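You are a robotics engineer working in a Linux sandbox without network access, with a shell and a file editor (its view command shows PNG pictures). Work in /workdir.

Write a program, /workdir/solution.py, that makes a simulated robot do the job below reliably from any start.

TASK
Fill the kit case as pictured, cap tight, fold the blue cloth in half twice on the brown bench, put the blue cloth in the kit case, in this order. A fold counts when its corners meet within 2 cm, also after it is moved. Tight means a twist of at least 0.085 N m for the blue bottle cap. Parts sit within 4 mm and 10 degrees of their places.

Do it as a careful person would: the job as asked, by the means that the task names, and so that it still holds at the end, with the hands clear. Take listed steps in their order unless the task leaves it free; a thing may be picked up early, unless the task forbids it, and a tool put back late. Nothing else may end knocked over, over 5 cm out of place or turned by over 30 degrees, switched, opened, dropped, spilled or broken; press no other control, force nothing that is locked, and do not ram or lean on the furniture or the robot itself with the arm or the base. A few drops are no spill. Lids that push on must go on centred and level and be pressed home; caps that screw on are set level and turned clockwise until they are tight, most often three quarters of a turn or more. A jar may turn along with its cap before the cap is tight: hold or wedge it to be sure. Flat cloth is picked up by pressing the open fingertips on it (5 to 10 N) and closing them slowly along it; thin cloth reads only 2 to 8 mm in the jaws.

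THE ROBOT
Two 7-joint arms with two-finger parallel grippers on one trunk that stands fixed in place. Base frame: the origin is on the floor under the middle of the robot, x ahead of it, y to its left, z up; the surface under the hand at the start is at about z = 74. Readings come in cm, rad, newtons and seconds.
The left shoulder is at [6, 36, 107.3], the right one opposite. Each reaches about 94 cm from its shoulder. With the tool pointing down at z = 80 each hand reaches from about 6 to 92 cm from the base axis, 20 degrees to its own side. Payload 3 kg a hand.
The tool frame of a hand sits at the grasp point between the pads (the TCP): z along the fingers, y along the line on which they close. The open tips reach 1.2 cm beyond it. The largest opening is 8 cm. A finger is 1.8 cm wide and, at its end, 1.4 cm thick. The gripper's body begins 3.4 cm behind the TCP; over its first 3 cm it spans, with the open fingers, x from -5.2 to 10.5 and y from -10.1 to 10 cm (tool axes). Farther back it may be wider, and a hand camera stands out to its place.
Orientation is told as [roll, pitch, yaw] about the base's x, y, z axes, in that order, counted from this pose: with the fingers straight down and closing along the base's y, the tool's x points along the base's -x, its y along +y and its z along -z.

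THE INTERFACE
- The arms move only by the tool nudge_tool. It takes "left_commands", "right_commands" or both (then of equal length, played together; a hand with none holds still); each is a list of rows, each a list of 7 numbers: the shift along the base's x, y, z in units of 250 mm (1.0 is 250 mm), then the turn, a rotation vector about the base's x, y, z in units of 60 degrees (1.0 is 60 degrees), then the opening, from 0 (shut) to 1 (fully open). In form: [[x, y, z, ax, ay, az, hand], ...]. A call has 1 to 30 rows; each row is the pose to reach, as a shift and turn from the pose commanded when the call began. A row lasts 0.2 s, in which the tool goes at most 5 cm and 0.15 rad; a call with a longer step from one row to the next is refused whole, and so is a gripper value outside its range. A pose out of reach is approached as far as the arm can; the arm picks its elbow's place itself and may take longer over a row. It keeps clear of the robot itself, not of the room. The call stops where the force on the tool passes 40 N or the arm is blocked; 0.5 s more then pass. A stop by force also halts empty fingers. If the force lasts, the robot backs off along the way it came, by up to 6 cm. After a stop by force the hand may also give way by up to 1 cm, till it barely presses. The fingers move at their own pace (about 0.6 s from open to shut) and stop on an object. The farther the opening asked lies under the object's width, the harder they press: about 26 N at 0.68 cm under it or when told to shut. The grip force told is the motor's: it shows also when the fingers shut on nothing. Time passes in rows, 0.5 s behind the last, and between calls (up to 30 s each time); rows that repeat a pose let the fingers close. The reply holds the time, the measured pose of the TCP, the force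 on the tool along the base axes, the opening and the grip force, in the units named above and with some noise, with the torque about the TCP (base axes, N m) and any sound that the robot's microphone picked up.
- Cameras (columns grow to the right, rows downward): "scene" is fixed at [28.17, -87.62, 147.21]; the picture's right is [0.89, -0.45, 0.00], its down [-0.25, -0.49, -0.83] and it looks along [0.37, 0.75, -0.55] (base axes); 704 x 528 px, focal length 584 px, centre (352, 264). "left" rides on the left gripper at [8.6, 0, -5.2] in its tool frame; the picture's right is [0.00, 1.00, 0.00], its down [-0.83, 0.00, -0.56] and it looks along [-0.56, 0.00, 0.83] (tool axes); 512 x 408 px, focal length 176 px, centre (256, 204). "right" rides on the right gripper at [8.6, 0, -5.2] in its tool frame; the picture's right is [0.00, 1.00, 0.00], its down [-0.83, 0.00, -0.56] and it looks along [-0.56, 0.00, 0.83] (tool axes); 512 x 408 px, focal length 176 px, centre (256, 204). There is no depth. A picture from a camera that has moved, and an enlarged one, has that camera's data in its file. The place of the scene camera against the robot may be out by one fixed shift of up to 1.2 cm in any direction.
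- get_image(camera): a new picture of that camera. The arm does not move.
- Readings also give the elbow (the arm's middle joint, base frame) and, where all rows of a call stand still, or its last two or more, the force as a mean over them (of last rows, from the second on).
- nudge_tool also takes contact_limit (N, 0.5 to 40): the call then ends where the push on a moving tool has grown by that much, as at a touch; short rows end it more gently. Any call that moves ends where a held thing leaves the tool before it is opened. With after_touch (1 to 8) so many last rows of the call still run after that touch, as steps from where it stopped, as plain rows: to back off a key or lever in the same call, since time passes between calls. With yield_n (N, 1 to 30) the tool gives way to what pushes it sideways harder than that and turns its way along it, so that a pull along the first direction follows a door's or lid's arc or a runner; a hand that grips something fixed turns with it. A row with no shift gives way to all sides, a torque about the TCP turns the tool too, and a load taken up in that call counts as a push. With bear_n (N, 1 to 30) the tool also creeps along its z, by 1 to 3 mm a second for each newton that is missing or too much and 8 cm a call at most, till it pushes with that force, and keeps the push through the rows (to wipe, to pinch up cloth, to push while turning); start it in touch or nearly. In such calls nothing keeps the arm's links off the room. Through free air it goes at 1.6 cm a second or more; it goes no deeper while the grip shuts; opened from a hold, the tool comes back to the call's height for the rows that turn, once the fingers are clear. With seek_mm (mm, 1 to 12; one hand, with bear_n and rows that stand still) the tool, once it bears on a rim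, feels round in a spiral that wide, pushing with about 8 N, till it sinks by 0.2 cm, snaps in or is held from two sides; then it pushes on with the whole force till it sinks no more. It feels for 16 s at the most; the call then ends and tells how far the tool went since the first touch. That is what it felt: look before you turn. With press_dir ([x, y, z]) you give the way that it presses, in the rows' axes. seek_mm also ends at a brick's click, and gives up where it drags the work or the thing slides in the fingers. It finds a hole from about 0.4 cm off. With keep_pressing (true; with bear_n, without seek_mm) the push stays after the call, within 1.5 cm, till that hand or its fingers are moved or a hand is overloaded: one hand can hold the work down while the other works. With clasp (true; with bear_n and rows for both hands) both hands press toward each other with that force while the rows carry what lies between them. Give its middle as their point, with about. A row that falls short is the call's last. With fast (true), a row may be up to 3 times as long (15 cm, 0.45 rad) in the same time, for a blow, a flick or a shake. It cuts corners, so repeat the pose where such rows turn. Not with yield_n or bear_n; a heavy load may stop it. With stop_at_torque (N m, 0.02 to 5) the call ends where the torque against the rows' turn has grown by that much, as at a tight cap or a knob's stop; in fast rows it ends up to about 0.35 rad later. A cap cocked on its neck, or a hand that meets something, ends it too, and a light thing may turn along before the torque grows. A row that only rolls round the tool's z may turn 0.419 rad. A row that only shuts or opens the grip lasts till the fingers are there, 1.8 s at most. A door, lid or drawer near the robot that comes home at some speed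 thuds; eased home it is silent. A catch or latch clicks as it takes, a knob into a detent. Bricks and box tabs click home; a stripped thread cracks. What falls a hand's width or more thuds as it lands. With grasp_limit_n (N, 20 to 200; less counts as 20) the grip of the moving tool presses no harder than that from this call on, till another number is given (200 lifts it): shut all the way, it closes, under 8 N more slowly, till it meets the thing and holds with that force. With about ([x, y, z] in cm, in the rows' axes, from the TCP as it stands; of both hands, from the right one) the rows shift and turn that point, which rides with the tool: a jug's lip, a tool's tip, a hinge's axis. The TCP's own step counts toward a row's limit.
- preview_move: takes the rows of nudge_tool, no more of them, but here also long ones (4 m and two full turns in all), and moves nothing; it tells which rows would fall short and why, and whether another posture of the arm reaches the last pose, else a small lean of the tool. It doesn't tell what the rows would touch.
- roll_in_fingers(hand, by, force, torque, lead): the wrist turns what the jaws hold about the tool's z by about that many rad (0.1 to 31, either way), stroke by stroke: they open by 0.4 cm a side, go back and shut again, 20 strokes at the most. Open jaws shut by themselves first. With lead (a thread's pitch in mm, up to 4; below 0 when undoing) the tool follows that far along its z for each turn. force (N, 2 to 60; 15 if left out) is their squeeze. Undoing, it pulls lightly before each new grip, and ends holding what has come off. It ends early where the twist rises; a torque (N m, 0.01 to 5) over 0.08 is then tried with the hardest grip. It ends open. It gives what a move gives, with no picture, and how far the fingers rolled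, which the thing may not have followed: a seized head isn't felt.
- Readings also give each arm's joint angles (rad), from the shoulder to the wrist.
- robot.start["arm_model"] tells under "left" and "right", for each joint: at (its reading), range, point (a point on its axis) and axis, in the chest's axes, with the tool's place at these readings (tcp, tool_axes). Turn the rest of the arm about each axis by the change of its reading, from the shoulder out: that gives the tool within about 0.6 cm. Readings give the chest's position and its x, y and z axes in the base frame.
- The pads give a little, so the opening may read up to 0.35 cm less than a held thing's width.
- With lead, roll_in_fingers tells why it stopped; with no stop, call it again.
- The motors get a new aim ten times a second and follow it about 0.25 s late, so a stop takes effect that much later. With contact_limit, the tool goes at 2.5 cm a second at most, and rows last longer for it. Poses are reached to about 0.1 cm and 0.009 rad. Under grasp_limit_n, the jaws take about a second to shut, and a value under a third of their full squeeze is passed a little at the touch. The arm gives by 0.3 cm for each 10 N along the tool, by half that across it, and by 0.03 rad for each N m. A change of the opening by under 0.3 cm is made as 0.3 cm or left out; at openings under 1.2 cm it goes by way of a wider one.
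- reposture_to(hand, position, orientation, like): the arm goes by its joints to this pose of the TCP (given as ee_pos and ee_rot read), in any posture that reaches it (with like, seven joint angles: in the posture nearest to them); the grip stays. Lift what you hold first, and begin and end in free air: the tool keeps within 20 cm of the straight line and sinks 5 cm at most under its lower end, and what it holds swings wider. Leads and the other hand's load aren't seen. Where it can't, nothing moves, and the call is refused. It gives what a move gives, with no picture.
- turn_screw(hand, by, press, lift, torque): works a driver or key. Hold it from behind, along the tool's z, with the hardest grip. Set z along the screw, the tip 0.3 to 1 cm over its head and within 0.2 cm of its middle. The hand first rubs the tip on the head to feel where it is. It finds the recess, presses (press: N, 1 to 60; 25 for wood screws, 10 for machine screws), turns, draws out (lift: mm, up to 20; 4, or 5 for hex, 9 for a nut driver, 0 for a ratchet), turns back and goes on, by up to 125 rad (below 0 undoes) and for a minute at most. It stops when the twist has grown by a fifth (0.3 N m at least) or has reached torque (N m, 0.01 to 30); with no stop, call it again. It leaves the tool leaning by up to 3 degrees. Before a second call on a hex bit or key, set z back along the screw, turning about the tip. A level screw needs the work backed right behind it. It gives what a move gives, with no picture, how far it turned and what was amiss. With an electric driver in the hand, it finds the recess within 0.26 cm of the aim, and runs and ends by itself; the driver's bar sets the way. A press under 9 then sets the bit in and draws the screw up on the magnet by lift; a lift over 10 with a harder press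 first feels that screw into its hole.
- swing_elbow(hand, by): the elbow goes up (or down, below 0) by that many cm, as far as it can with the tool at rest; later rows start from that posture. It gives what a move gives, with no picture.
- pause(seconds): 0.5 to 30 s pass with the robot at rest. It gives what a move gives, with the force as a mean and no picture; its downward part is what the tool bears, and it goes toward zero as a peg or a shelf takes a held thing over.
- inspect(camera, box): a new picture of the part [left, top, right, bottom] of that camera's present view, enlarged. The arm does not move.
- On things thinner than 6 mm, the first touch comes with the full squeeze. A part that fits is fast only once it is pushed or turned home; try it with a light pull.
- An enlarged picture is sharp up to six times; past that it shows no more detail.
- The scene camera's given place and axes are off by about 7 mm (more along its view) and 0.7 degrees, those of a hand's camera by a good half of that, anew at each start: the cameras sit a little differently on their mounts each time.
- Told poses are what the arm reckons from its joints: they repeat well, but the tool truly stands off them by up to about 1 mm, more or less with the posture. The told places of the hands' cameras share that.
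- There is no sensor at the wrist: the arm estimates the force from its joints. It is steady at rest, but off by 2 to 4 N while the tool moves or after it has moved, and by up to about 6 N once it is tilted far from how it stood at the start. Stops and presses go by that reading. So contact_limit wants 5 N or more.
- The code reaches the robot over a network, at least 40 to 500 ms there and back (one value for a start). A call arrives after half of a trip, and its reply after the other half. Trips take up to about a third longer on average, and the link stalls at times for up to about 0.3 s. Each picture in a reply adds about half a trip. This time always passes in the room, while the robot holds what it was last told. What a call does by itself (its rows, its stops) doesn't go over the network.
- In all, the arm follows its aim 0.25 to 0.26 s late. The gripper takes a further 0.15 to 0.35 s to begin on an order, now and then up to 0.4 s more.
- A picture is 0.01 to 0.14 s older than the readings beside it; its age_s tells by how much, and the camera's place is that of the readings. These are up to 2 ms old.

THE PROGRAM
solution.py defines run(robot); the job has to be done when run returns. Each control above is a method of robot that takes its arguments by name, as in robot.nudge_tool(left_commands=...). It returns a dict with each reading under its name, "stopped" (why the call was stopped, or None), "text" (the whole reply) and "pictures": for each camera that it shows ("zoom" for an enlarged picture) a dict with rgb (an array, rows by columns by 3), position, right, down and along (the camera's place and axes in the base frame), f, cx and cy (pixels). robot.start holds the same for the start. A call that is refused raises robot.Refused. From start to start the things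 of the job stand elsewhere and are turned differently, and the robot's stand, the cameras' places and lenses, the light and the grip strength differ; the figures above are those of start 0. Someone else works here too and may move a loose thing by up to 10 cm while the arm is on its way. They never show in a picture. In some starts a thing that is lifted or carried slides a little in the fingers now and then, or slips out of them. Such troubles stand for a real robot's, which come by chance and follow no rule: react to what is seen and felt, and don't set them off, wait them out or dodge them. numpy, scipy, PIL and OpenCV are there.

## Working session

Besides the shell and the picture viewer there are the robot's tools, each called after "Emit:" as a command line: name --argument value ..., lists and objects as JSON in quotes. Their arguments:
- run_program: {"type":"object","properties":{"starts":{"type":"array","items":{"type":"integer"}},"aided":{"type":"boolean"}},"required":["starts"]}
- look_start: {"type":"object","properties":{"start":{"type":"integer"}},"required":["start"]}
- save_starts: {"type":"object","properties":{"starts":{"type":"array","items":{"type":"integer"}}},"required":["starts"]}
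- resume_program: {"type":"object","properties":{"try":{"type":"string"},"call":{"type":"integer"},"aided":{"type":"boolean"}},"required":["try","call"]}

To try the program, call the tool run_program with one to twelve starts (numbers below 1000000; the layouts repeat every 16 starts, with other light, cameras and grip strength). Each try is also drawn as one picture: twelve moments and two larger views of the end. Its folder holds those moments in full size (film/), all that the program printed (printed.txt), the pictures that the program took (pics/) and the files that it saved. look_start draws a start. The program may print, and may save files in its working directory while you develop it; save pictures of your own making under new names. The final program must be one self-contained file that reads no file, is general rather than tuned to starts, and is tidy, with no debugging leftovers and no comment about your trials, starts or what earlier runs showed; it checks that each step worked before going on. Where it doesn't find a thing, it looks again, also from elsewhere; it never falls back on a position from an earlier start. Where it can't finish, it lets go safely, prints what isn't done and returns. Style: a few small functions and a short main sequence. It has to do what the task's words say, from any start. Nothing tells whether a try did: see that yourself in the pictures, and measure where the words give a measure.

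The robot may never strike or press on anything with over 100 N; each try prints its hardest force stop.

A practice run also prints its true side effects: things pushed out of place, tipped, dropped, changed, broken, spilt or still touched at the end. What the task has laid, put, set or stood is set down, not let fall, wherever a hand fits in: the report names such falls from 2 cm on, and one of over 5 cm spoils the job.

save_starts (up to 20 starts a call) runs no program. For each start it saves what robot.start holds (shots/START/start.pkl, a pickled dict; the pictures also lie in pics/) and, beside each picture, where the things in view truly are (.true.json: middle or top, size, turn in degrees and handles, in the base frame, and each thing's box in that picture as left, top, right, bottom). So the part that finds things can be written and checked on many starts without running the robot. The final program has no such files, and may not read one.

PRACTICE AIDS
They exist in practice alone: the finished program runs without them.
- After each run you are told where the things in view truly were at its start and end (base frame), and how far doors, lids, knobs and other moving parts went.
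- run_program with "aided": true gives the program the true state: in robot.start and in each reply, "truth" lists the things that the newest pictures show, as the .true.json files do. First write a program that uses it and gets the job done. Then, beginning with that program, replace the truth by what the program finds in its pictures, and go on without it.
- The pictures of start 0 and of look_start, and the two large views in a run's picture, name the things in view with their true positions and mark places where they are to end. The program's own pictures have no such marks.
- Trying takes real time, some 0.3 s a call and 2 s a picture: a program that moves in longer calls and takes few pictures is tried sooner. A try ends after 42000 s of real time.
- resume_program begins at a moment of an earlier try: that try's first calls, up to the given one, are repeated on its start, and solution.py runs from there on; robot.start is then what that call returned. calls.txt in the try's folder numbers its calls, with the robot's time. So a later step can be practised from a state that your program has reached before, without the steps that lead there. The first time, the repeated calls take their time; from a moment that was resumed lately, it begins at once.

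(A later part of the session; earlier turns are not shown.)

Emit:
run_program --starts '[422,410,432,433,434,435,436,437,438,439,442,454]'

```text
start 422: the program ran to its end; ended at 899 s after 461 calls; force stops 0; side effects: none; picture: runs/235_start422/film.png
truly, at the start (base frame, cm): silver dip bottle middle [42.4, 17.3, 77.6], turned 95.0 degrees; red polish pot middle [47.6, 25.9, 76.1], turned 19.0 degrees; round brush middle [65.8, 28.8, 79.2], turned 113.0 degrees; blue bottle cap middle [33.7, 19.5, 74.8], turned 112.0 degrees; white pot lid middle [74.7, 17.6, 74.5], turned -156.0 degrees; blue cloth middle [42.4, -1.1, 74.0], its own corners [[26.3, 14.2, 74.1], [27.2, -16.0, 74.1], [57.5, -15.8, 74.1], [56.7, 14.5, 74.1]], 100% lying open; brown bench top [59.0, -2.0, 74.0], turned -90.0 degrees; kit case top [41.0, -32.0, 74.4], turned -90.0 degrees; care kit leaflet middle [77.3, -9.7, 87.3], turned -85.0 degrees; brush block middle [65.8, 28.8, 75.2], turned -67.0 degrees; kit case middle [44.0, -32.0, 75.5], turned -90.0 degrees
truly, at the end (base frame, cm): silver dip bottle middle [54.7, -25.6, 78.0], turned 63.0 degrees; red polish pot middle [54.5, -32.4, 76.5], turned 33.0 degrees; round brush middle [54.6, -39.0, 79.1], turned -28.0 degrees; blue bottle cap middle [54.7, -25.6, 81.1], turned -103.0 degrees; white pot lid middle [54.5, -32.4, 78.5], turned -65.0 degrees; blue cloth middle [40.6, -30.9, 75.1], its own corners [[33.7, -23.6, 74.6], [34.4, -23.5, 74.9], [33.8, -23.6, 75.0], [34.0, -23.6, 74.5]], 24% lying open; brown bench top [59.0, -2.0, 74.0], turned -90.0 degrees; kit case top [41.1, -32.0, 74.4], turned -90.0 degrees; kit case middle [44.1, -32.0, 75.5], turned -90.0 degrees; care kit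 leaflet middle [77.3, -9.7, 87.3], turned -85.0 degrees; brush block middle [65.8, 28.8, 75.2], turned -67.0 degrees
The job is done.

start 410: the program ran to its end; ended at 752 s after 373 calls; force stops 0; side effects: none; picture: runs/235_start410/film.png
truly, at the start (base frame, cm): silver dip bottle middle [39.0, 36.7, 77.6], turned -144.0 degrees; red polish pot middle [48.9, 32.5, 76.1], turned -74.0 degrees; round brush middle [51.5, 39.3, 79.2], turned 96.0 degrees; blue bottle cap middle [42.9, 53.5, 74.8], turned 52.0 degrees; white pot lid middle [35.7, 28.6, 74.5], turned -115.0 degrees; blue cloth middle [53.0, 6.7, 74.0], its own corners [[36.9, 22.0, 74.1], [37.7, -8.2, 74.1], [68.1, -8.0, 74.1], [67.3, 22.2, 74.1]], 100% lying open; brown bench top [64.0, 8.0, 74.0], turned -90.0 degrees; kit case top [46.0, -22.0, 74.4], turned -90.0 degrees; brush block middle [51.5, 39.3, 75.2], turned -84.0 degrees; kit case middle [49.0, -22.0, 75.5], turned -90.0 degrees; care kit leaflet middle [82.1, 19.5, 87.3], turned -103.0 degrees
truly, at the end (base frame, cm): silver dip bottle middle [59.7, -15.4, 78.0], turned 172.0 degrees; red polish pot middle [59.5, -22.6, 76.5], turned -104.0 degrees; round brush middle [59.5, -29.0, 79.1], turned 88.0 degrees; blue bottle cap middle [59.7, -15.4, 81.1], turned -155.0 degrees; white pot lid middle [59.5, -22.6, 78.5], turned -112.0 degrees; blue cloth middle [45.9, -22.2, 75.0], its own corners [[38.7, -15.5, 74.6], [38.8, -15.5, 74.8], [38.6, -15.5, 74.9], [38.5, -15.2, 74.5]], 24% lying open; brown bench top [64.0, 8.0, 74.0], turned -90.0 degrees; kit case top [46.1, -22.0, 74.4], turned -90.0 degrees; kit case middle [49.1, -22.0, 75.5], turned -90.0 degrees; brush block middle [51.5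, 39.3, 75.2], turned -84.0 degrees
Trying again: the bottle is not in the fingers.
The job is done.

start 432: the program ran to its end; ended at 943 s after 483 calls; force stops 0; side effects: none; picture: runs/235_start432/film.png
truly, at the start (base frame, cm): silver dip bottle middle [71.6, 45.4, 77.6], turned 162.0 degrees; red polish pot middle [42.6, 40.7, 76.1], turned 57.0 degrees; round brush middle [70.7, 36.8, 79.2], turned 89.0 degrees; blue bottle cap middle [42.3, 31.1, 74.8], turned 29.0 degrees; white pot lid middle [52.6, 33.1, 74.5], turned 79.0 degrees; blue cloth middle [51.8, 6.5, 74.0], its own corners [[35.5, 21.6, 74.1], [36.8, -8.7, 74.1], [67.1, -8.0, 74.1], [65.9, 22.2, 74.1]], 100% lying open; brown bench top [64.0, 8.0, 74.0], turned -90.0 degrees; kit case top [46.0, -22.0, 74.4], turned -90.0 degrees; care kit leaflet middle [84.4, -3.9, 87.3], turned -85.0 degrees; kit case middle [49.0, -22.0, 75.5], turned -90.0 degrees; brush block middle [70.7, 36.8, 75.2], turned -91.0 degrees
truly, at the end (base frame, cm): silver dip bottle middle [59.6, -15.5, 78.0], turned -159.0 degrees; red polish pot middle [59.5, -22.6, 76.5], turned 43.0 degrees; round brush middle [59.5, -29.1, 79.1], turned 73.0 degrees; blue bottle cap middle [59.6, -15.5, 81.0], turned 125.0 degrees; white pot lid middle [59.5, -22.6, 78.5], turned 70.0 degrees; blue cloth middle [45.6, -21.3, 75.0], its own corners [[38.3, -14.2, 74.6], [38.8, -14.3, 75.1], [38.7, -14.2, 75.3], [38.9, -14.2, 74.5]], 25% lying open; brown bench top [64.0, 8.0, 74.0], turned -90.0 degrees; kit case top [46.1, -22.0, 74.4], turned -90.0 degrees; kit case middle [49.1, -22.0, 75.5], turned -90.0 degrees; care kit leaflet middle [84.4, -3.9, 87.3], turned -85.0 degrees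; brush block middle [70.7, 36.8, 75.2], turned -91.0 degrees
Trying again: the pot is not in the fingers.
Trying again: the lid is not in the fingers.
The job is done.

start 433: the program ran to its end; ended at 738 s after 416 calls; force stops 0; side effects: none; picture: runs/235_start433/film.png
truly, at the start (base frame, cm): silver dip bottle middle [55.4, 30.1, 77.6], turned 78.0 degrees; red polish pot middle [65.5, 22.0, 76.1], turned 85.0 degrees; round brush middle [71.9, 18.4, 79.2], turned 70.0 degrees; blue bottle cap middle [52.2, 22.5, 74.8], turned 43.0 degrees; white pot lid middle [76.3, 31.2, 74.5], turned -166.0 degrees; blue cloth middle [60.6, -1.2, 74.0], its own corners [[44.3, 13.9, 74.1], [45.5, -16.3, 74.1], [75.9, -15.7, 74.1], [74.7, 14.5, 74.1]], 100% lying open; brown bench top [79.0, -2.0, 74.0], turned -90.0 degrees; kit case top [61.0, -32.0, 74.4], turned -90.0 degrees; brush block middle [71.9, 18.4, 75.2], turned -110.0 degrees; kit case middle [64.0, -32.0, 75.5], turned -90.0 degrees
truly, at the end (base frame, cm): silver dip bottle middle [74.7, -25.4, 78.0], turned 26.0 degrees; red polish pot middle [74.7, -32.5, 76.5], turned 116.0 degrees; round brush middle [74.6, -39.1, 79.1], turned 88.0 degrees; blue bottle cap middle [74.7, -25.4, 81.0], turned -150.0 degrees; white pot lid middle [74.7, -32.5, 78.5], turned -160.0 degrees; blue cloth middle [61.2, -31.8, 75.0], its own corners [[54.8, -24.1, 74.6], [55.1, -24.1, 75.0], [54.4, -24.8, 75.2], [54.7, -23.9, 74.5]], 24% lying open; brown bench top [79.0, -2.0, 74.0], turned -90.0 degrees; kit case top [61.2, -32.0, 74.4], turned -90.0 degrees; kit case middle [64.2, -32.0, 75.5], turned -90.0 degrees
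The job is done.

start 434: the program ran to its end; ended at 735 s after 373 calls; force stops 1, the hardest at 40 N; side effects: none; picture: runs/235_start434/film.png
truly, at the start (base frame, cm): silver dip bottle middle [42.5, 35.9, 77.6], turned 15.0 degrees; red polish pot middle [39.1, 20.5, 76.1], turned -105.0 degrees; round brush middle [58.3, 29.7, 79.2], turned 72.0 degrees; blue bottle cap middle [45.2, 17.8, 74.8], turned 147.0 degrees; white pot lid middle [51.2, 25.2, 74.5], turned -174.0 degrees; blue cloth middle [47.2, -3.1, 74.0], its own corners [[30.1, 11.1, 74.1], [33.0, -19.0, 74.1], [63.3, -16.7, 74.1], [60.4, 13.4, 74.1]], 100% lying open; brown bench top [59.0, -2.0, 74.0], turned -90.0 degrees; kit case top [41.0, -32.0, 74.4], turned -90.0 degrees; brush block middle [58.3, 29.7, 75.2], turned -108.0 degrees; care kit leaflet middle [77.1, 8.0, 87.3], turned -101.0 degrees; kit case middle [44.0, -32.0, 75.5], turned -90.0 degrees
truly, at the end (base frame, cm): silver dip bottle middle [54.7, -25.7, 78.0], turned -77.0 degrees; red polish pot middle [54.6, -32.9, 76.5], turned -88.0 degrees; round brush middle [54.5, -39.3, 79.1], turned 58.0 degrees; blue bottle cap middle [54.7, -25.7, 81.1], turned -178.0 degrees; white pot lid middle [54.6, -32.9, 78.5], turned -179.0 degrees; blue cloth middle [41.0, -32.7, 75.0], its own corners [[33.6, -26.4, 74.6], [34.1, -24.9, 74.9], [34.0, -24.8, 75.0], [34.4, -26.3, 74.5]], 25% lying open; brown bench top [59.0, -2.0, 74.0], turned -90.0 degrees; kit case top [41.2, -32.1, 74.4], turned -91.0 degrees; kit case middle [44.2, -32.2, 75.5], turned -91.0 degrees; brush block middle [58.3, 29.6, 75.2], turned -109.0 degrees
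Trying again: the pot is not in the fingers.
The job is done.

start 435: the program ran to its end; ended at 776 s after 410 calls; force stops 0; side effects: none; picture: runs/235_start435/film.png
truly, at the start (base frame, cm): silver dip bottle middle [39.7, 26.0, 77.6], turned 147.0 degrees; red polish pot middle [69.7, 16.2, 76.2], turned 85.0 degrees; round brush middle [51.9, 34.2, 79.2], turned 119.0 degrees; blue bottle cap middle [64.9, 40.7, 74.8], turned 70.0 degrees; white pot lid middle [40.7, 39.1, 74.5], turned 68.0 degrees; blue cloth middle [57.2, 5.3, 74.0], its own corners [[40.7, 20.2, 74.1], [42.4, -10.1, 74.1], [72.7, -9.0, 74.1], [71.1, 21.2, 74.1]], 100% lying open; brown bench top [64.0, 3.0, 74.0], turned -90.0 degrees; kit case top [46.0, -27.0, 74.4], turned -90.0 degrees; kit case middle [49.0, -27.0, 75.5], turned -90.0 degrees; care kit leaflet middle [83.7, -9.0, 87.3], turned -94.0 degrees; brush block middle [51.9, 34.2, 75.2], turned -61.0 degrees
truly, at the end (base frame, cm): silver dip bottle middle [59.7, -20.3, 78.0], turned 98.0 degrees; red polish pot middle [59.7, -27.3, 76.5], turned 115.0 degrees; round brush middle [59.6, -33.9, 79.1], turned 118.0 degrees; blue bottle cap middle [59.7, -20.3, 81.0], turned -175.0 degrees; white pot lid middle [59.7, -27.3, 78.5], turned 59.0 degrees; blue cloth middle [45.8, -27.3, 75.0], its own corners [[38.4, -20.2, 74.6], [39.0, -20.2, 75.1], [39.2, -20.0, 75.1], [39.2, -20.0, 74.5]], 25% lying open; brown bench top [64.0, 3.0, 74.0], turned -90.0 degrees; kit case top [46.2, -26.9, 74.4], turned -90.0 degrees; kit case middle [49.2, -26.9, 75.5], turned -90.0 degrees; brush block middle [51.9, 34.2, 75.2], turned -61.0 degrees; care kit leaflet middle [83.7, -9.0, 87.3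], turned -94.0 degrees
The job is done.

start 436: the program ran to its end; ended at 653 s after 355 calls; force stops 0; side effects: none; picture: runs/235_start436/film.png
truly, at the start (base frame, cm): silver dip bottle middle [42.5, 38.1, 77.6], turned -62.0 degrees; red polish pot middle [51.6, 26.2, 76.1], turned -141.0 degrees; round brush middle [58.8, 34.0, 79.2], turned 97.0 degrees; blue bottle cap middle [57.8, 26.9, 74.8], turned -94.0 degrees; white pot lid middle [41.2, 30.7, 74.5], turned 141.0 degrees; blue cloth middle [49.1, 2.2, 74.0], its own corners [[33.4, 17.9, 74.1], [33.5, -12.4, 74.1], [63.8, -12.9, 74.1], [63.8, 17.4, 74.1]], 100% lying open; brown bench top [64.0, 3.0, 74.0], turned -90.0 degrees; kit case top [46.0, -27.0, 74.4], turned -90.0 degrees; brush block middle [58.8, 34.0, 75.2], turned -83.0 degrees; kit case middle [49.0, -27.0, 75.5], turned -90.0 degrees
truly, at the end (base frame, cm): silver dip bottle middle [59.7, -20.4, 78.0], turned -121.0 degrees; red polish pot middle [59.5, -27.5, 76.5], turned -153.0 degrees; round brush middle [59.6, -34.0, 79.1], turned 87.0 degrees; blue bottle cap middle [59.7, -20.4, 81.1], turned 88.0 degrees; white pot lid middle [59.5, -27.5, 78.5], turned 149.0 degrees; blue cloth middle [45.8, -27.0, 75.0], its own corners [[39.0, -19.7, 74.6], [39.4, -19.8, 75.1], [39.0, -19.9, 75.1], [39.1, -19.3, 74.5]], 24% lying open; brown bench top [64.0, 3.0, 74.0], turned -90.0 degrees; kit case top [46.1, -27.0, 74.4], turned -90.0 degrees; kit case middle [49.1, -27.0, 75.5], turned -90.0 degrees; brush block middle [58.8, 34.0, 75.2], turned -83.0 degrees
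The job is done.

start 437: the program ran to its end; ended at 896 s after 388 calls; force stops 0; side effects: none; picture: runs/235_start437/film.png
truly, at the start (base frame, cm): silver dip bottle middle [51.9, 21.5, 77.6], turned 180.0 degrees; red polish pot middle [71.7, 29.1, 76.1], turned -112.0 degrees; round brush middle [54.9, 28.1, 79.2], turned 83.0 degrees; blue bottle cap middle [68.2, 19.9, 74.8], turned -161.0 degrees; white pot lid middle [49.5, 36.3, 74.5], turned -71.0 degrees; blue cloth middle [60.0, -1.9, 74.0], its own corners [[43.7, 13.2, 74.1], [45.0, -17.1, 74.1], [75.3, -16.4, 74.1], [74.1, 13.9, 74.1]], 100% lying open; brown bench top [69.0, -2.0, 74.0], turned -90.0 degrees; kit case top [51.0, -32.0, 74.4], turned -90.0 degrees; kit case middle [54.0, -32.0, 75.5], turned -90.0 degrees; brush block middle [54.9, 28.1, 75.2], turned -97.0 degrees; care kit leaflet middle [88.3, 3.4, 87.3], turned -96.0 degrees
truly, at the end (base frame, cm): silver dip bottle middle [64.7, -25.4, 78.0], turned 144.0 degrees; red polish pot middle [64.7, -32.5, 76.5], turned -97.0 degrees; round brush middle [64.6, -39.0, 79.1], turned 84.0 degrees; blue bottle cap middle [64.7, -25.4, 81.0], turned -63.0 degrees; white pot lid middle [64.7, -32.5, 78.5], turned -50.0 degrees; blue cloth middle [50.6, -32.3, 75.1], its own corners [[42.8, -25.6, 74.5], [44.1, -25.2, 75.3], [43.9, -25.0, 75.6], [43.6, -25.4, 74.5]], 24% lying open; brown bench top [69.0, -2.0, 74.0], turned -90.0 degrees; kit case top [51.2, -31.9, 74.4], turned -90.0 degrees; kit case middle [54.2, -32.0, 75.5], turned -90.0 degrees; brush block middle [54.9, 28.1, 75.2], turned -97.0 degrees
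Trying again: the hand cannot get at the pot.
Trying again: the pot is not in the fingers.
The job is done.

start 438: the program ran to its end; ended at 669 s after 395 calls; force stops 0; side effects: none; picture: runs/235_start438/film.png
truly, at the start (base frame, cm): silver dip bottle middle [42.4, 17.3, 77.6], turned 95.0 degrees; red polish pot middle [47.6, 25.9, 76.1], turned 19.0 degrees; round brush middle [65.8, 28.8, 79.2], turned 113.0 degrees; blue bottle cap middle [33.7, 19.5, 74.8], turned 112.0 degrees; white pot lid middle [74.7, 17.6, 74.5], turned -156.0 degrees; blue cloth middle [42.4, -1.1, 74.0], its own corners [[26.3, 14.2, 74.1], [27.2, -16.0, 74.1], [57.5, -15.8, 74.1], [56.7, 14.5, 74.1]], 100% lying open; brown bench top [59.0, -2.0, 74.0], turned -90.0 degrees; kit case top [41.0, -32.0, 74.4], turned -90.0 degrees; care kit leaflet middle [77.3, -9.7, 87.3], turned -85.0 degrees; brush block middle [65.8, 28.8, 75.2], turned -67.0 degrees; kit case middle [44.0, -32.0, 75.5], turned -90.0 degrees
truly, at the end (base frame, cm): silver dip bottle middle [54.7, -25.6, 78.0], turned 63.0 degrees; red polish pot middle [54.7, -32.7, 76.5], turned 40.0 degrees; round brush middle [54.5, -39.2, 79.1], turned 103.0 degrees; blue bottle cap middle [54.7, -25.6, 81.0], turned -107.0 degrees; white pot lid middle [54.7, -32.7, 78.5], turned -72.0 degrees; blue cloth middle [41.1, -31.3, 74.9], its own corners [[34.8, -23.6, 74.6], [35.1, -23.8, 74.9], [34.0, -24.0, 75.0], [34.4, -23.3, 74.5]], 27% lying open; brown bench top [59.0, -2.0, 74.0], turned -90.0 degrees; kit case top [41.1, -32.1, 74.4], turned -90.0 degrees; kit case middle [44.1, -32.1, 75.5], turned -90.0 degrees; care kit leaflet middle [77.3, -9.7, 87.3], turned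 -85.0 degrees; brush block middle [65.8, 28.8, 75.2], turned -67.0 degrees
Trying again: the pot is not in the fingers.
The job is done.

start 439: the program ran to its end; ended at 822 s after 472 calls; force stops 0; side effects: none; picture: runs/235_start439/film.png
truly, at the start (base frame, cm): silver dip bottle middle [37.9, 48.3, 77.6], turned 138.0 degrees; red polish pot middle [33.7, 35.4, 76.1], turned 39.0 degrees; round brush middle [59.0, 23.6, 79.2], turned 81.0 degrees; blue bottle cap middle [48.4, 21.5, 74.8], turned -63.0 degrees; white pot lid middle [31.5, 24.7, 74.5], turned -101.0 degrees; blue cloth middle [36.0, 3.5, 74.0], its own corners [[19.8, 18.6, 74.1], [20.9, -11.6, 74.1], [51.3, -11.0, 74.1], [50.1, 19.2, 74.1]], 100% lying open; brown bench top [54.0, 3.0, 74.0], turned -90.0 degrees; kit case top [36.0, -27.0, 74.4], turned -90.0 degrees; brush block middle [59.0, 23.6, 75.2], turned -99.0 degrees; kit case middle [39.0, -27.0, 75.5], turned -90.0 degrees; care kit leaflet middle [76.8, -5.4, 87.3], turned -91.0 degrees
truly, at the end (base frame, cm): silver dip bottle middle [49.7, -20.7, 78.0], turned 60.0 degrees; red polish pot middle [49.5, -27.9, 76.5], turned 37.0 degrees; round brush middle [49.5, -34.3, 79.1], turned -11.0 degrees; blue bottle cap middle [49.7, -20.7, 81.0], turned 94.0 degrees; white pot lid middle [49.5, -27.9, 78.5], turned -99.0 degrees; blue cloth middle [36.1, -27.8, 75.0], its own corners [[29.2, -20.4, 74.6], [30.1, -20.3, 74.9], [29.6, -20.2, 75.0], [29.2, -20.3, 74.5]], 24% lying open; brown bench top [54.0, 3.0, 74.0], turned -90.0 degrees; kit case top [36.1, -27.2, 74.4], turned -91.0 degrees; kit case middle [39.1, -27.2, 75.5], turned -91.0 degrees; care kit leaflet middle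 [76.8, -5.4, 87.3], turned -91.0 degrees
The job is done.

start 442: the program ran to its end; ended at 745 s after 393 calls; force stops 0; side effects: none; picture: runs/235_start442/film.png
truly, at the start (base frame, cm): silver dip bottle middle [39.0, 36.7, 77.6], turned -144.0 degrees; red polish pot middle [48.9, 32.5, 76.1], turned -74.0 degrees; round brush middle [51.5, 39.3, 79.2], turned 96.0 degrees; blue bottle cap middle [42.9, 53.5, 74.8], turned 52.0 degrees; white pot lid middle [35.7, 28.6, 74.5], turned -115.0 degrees; blue cloth middle [53.0, 6.7, 74.0], its own corners [[36.9, 22.0, 74.1], [37.7, -8.2, 74.1], [68.1, -8.0, 74.1], [67.3, 22.2, 74.1]], 100% lying open; brown bench top [64.0, 8.0, 74.0], turned -90.0 degrees; kit case top [46.0, -22.0, 74.4], turned -90.0 degrees; kit case middle [49.0, -22.0, 75.5], turned -90.0 degrees; brush block middle [51.5, 39.3, 75.2], turned -84.0 degrees
truly, at the end (base frame, cm): silver dip bottle middle [59.8, -15.5, 78.0], turned 165.0 degrees; red polish pot middle [59.7, -22.6, 76.5], turned -101.0 degrees; round brush middle [59.6, -29.0, 79.1], turned 86.0 degrees; blue bottle cap middle [59.8, -15.5, 81.0], turned 176.0 degrees; white pot lid middle [59.7, -22.6, 78.5], turned -109.0 degrees; blue cloth middle [45.8, -20.7, 75.1], its own corners [[39.3, -13.1, 74.6], [39.9, -13.0, 75.0], [39.0, -13.3, 75.2], [39.3, -13.3, 74.5]], 24% lying open; brown bench top [64.0, 8.0, 74.0], turned -90.0 degrees; kit case top [46.2, -22.0, 74.4], turned -90.0 degrees; kit case middle [49.2, -22.0, 75.5], turned -90.0 degrees; brush block middle [51.5, 39.3, 75.2], turned -84.0 degrees
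Trying again: the cap is not in the fingers.
The job is done.

start 454: the program ran to its end; ended at 626 s after 332 calls; force stops 0; side effects: none; picture: runs/235_start454/film.png
truly, at the start (base frame, cm): silver dip bottle middle [42.4, 17.3, 77.6], turned 95.0 degrees; red polish pot middle [47.6, 25.9, 76.1], turned 19.0 degrees; round brush middle [65.8, 28.8, 79.2], turned 113.0 degrees; blue bottle cap middle [33.7, 19.5, 74.8], turned 112.0 degrees; white pot lid middle [74.7, 17.6, 74.5], turned -156.0 degrees; blue cloth middle [42.4, -1.1, 74.0], its own corners [[26.3, 14.2, 74.1], [27.2, -16.0, 74.1], [57.5, -15.8, 74.1], [56.7, 14.5, 74.1]], 100% lying open; brown bench top [59.0, -2.0, 74.0], turned -90.0 degrees; kit case top [41.0, -32.0, 74.4], turned -90.0 degrees; brush block middle [65.8, 28.8, 75.2], turned -67.0 degrees; care kit leaflet middle [77.3, -9.7, 87.3], turned -85.0 degrees; kit case middle [44.0, -32.0, 75.5], turned -90.0 degrees
truly, at the end (base frame, cm): silver dip bottle middle [54.6, -25.5, 78.0], turned 69.0 degrees; red polish pot middle [54.5, -32.5, 76.5], turned 33.0 degrees; round brush middle [54.5, -39.0, 79.1], turned 105.0 degrees; blue bottle cap middle [54.6, -25.5, 81.0], turned -101.0 degrees; white pot lid middle [54.5, -32.5, 78.5], turned -67.0 degrees; blue cloth middle [40.8, -32.2, 75.0], its own corners [[33.6, -25.2, 74.6], [34.2, -25.2, 75.2], [34.2, -24.9, 75.3], [33.5, -25.1, 74.5]], 24% lying open; brown bench top [59.0, -2.0, 74.0], turned -90.0 degrees; kit case top [41.1, -32.0, 74.4], turned -90.0 degrees; kit case middle [44.1, -32.0, 75.5], turned -90.0 degrees; care kit leaflet middle [77.3, -9.7, 87.3], turned -85.0 degrees; brush block middle [65.8, 28.8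, 75.2], turned -67.0 degrees
The job is done.
```

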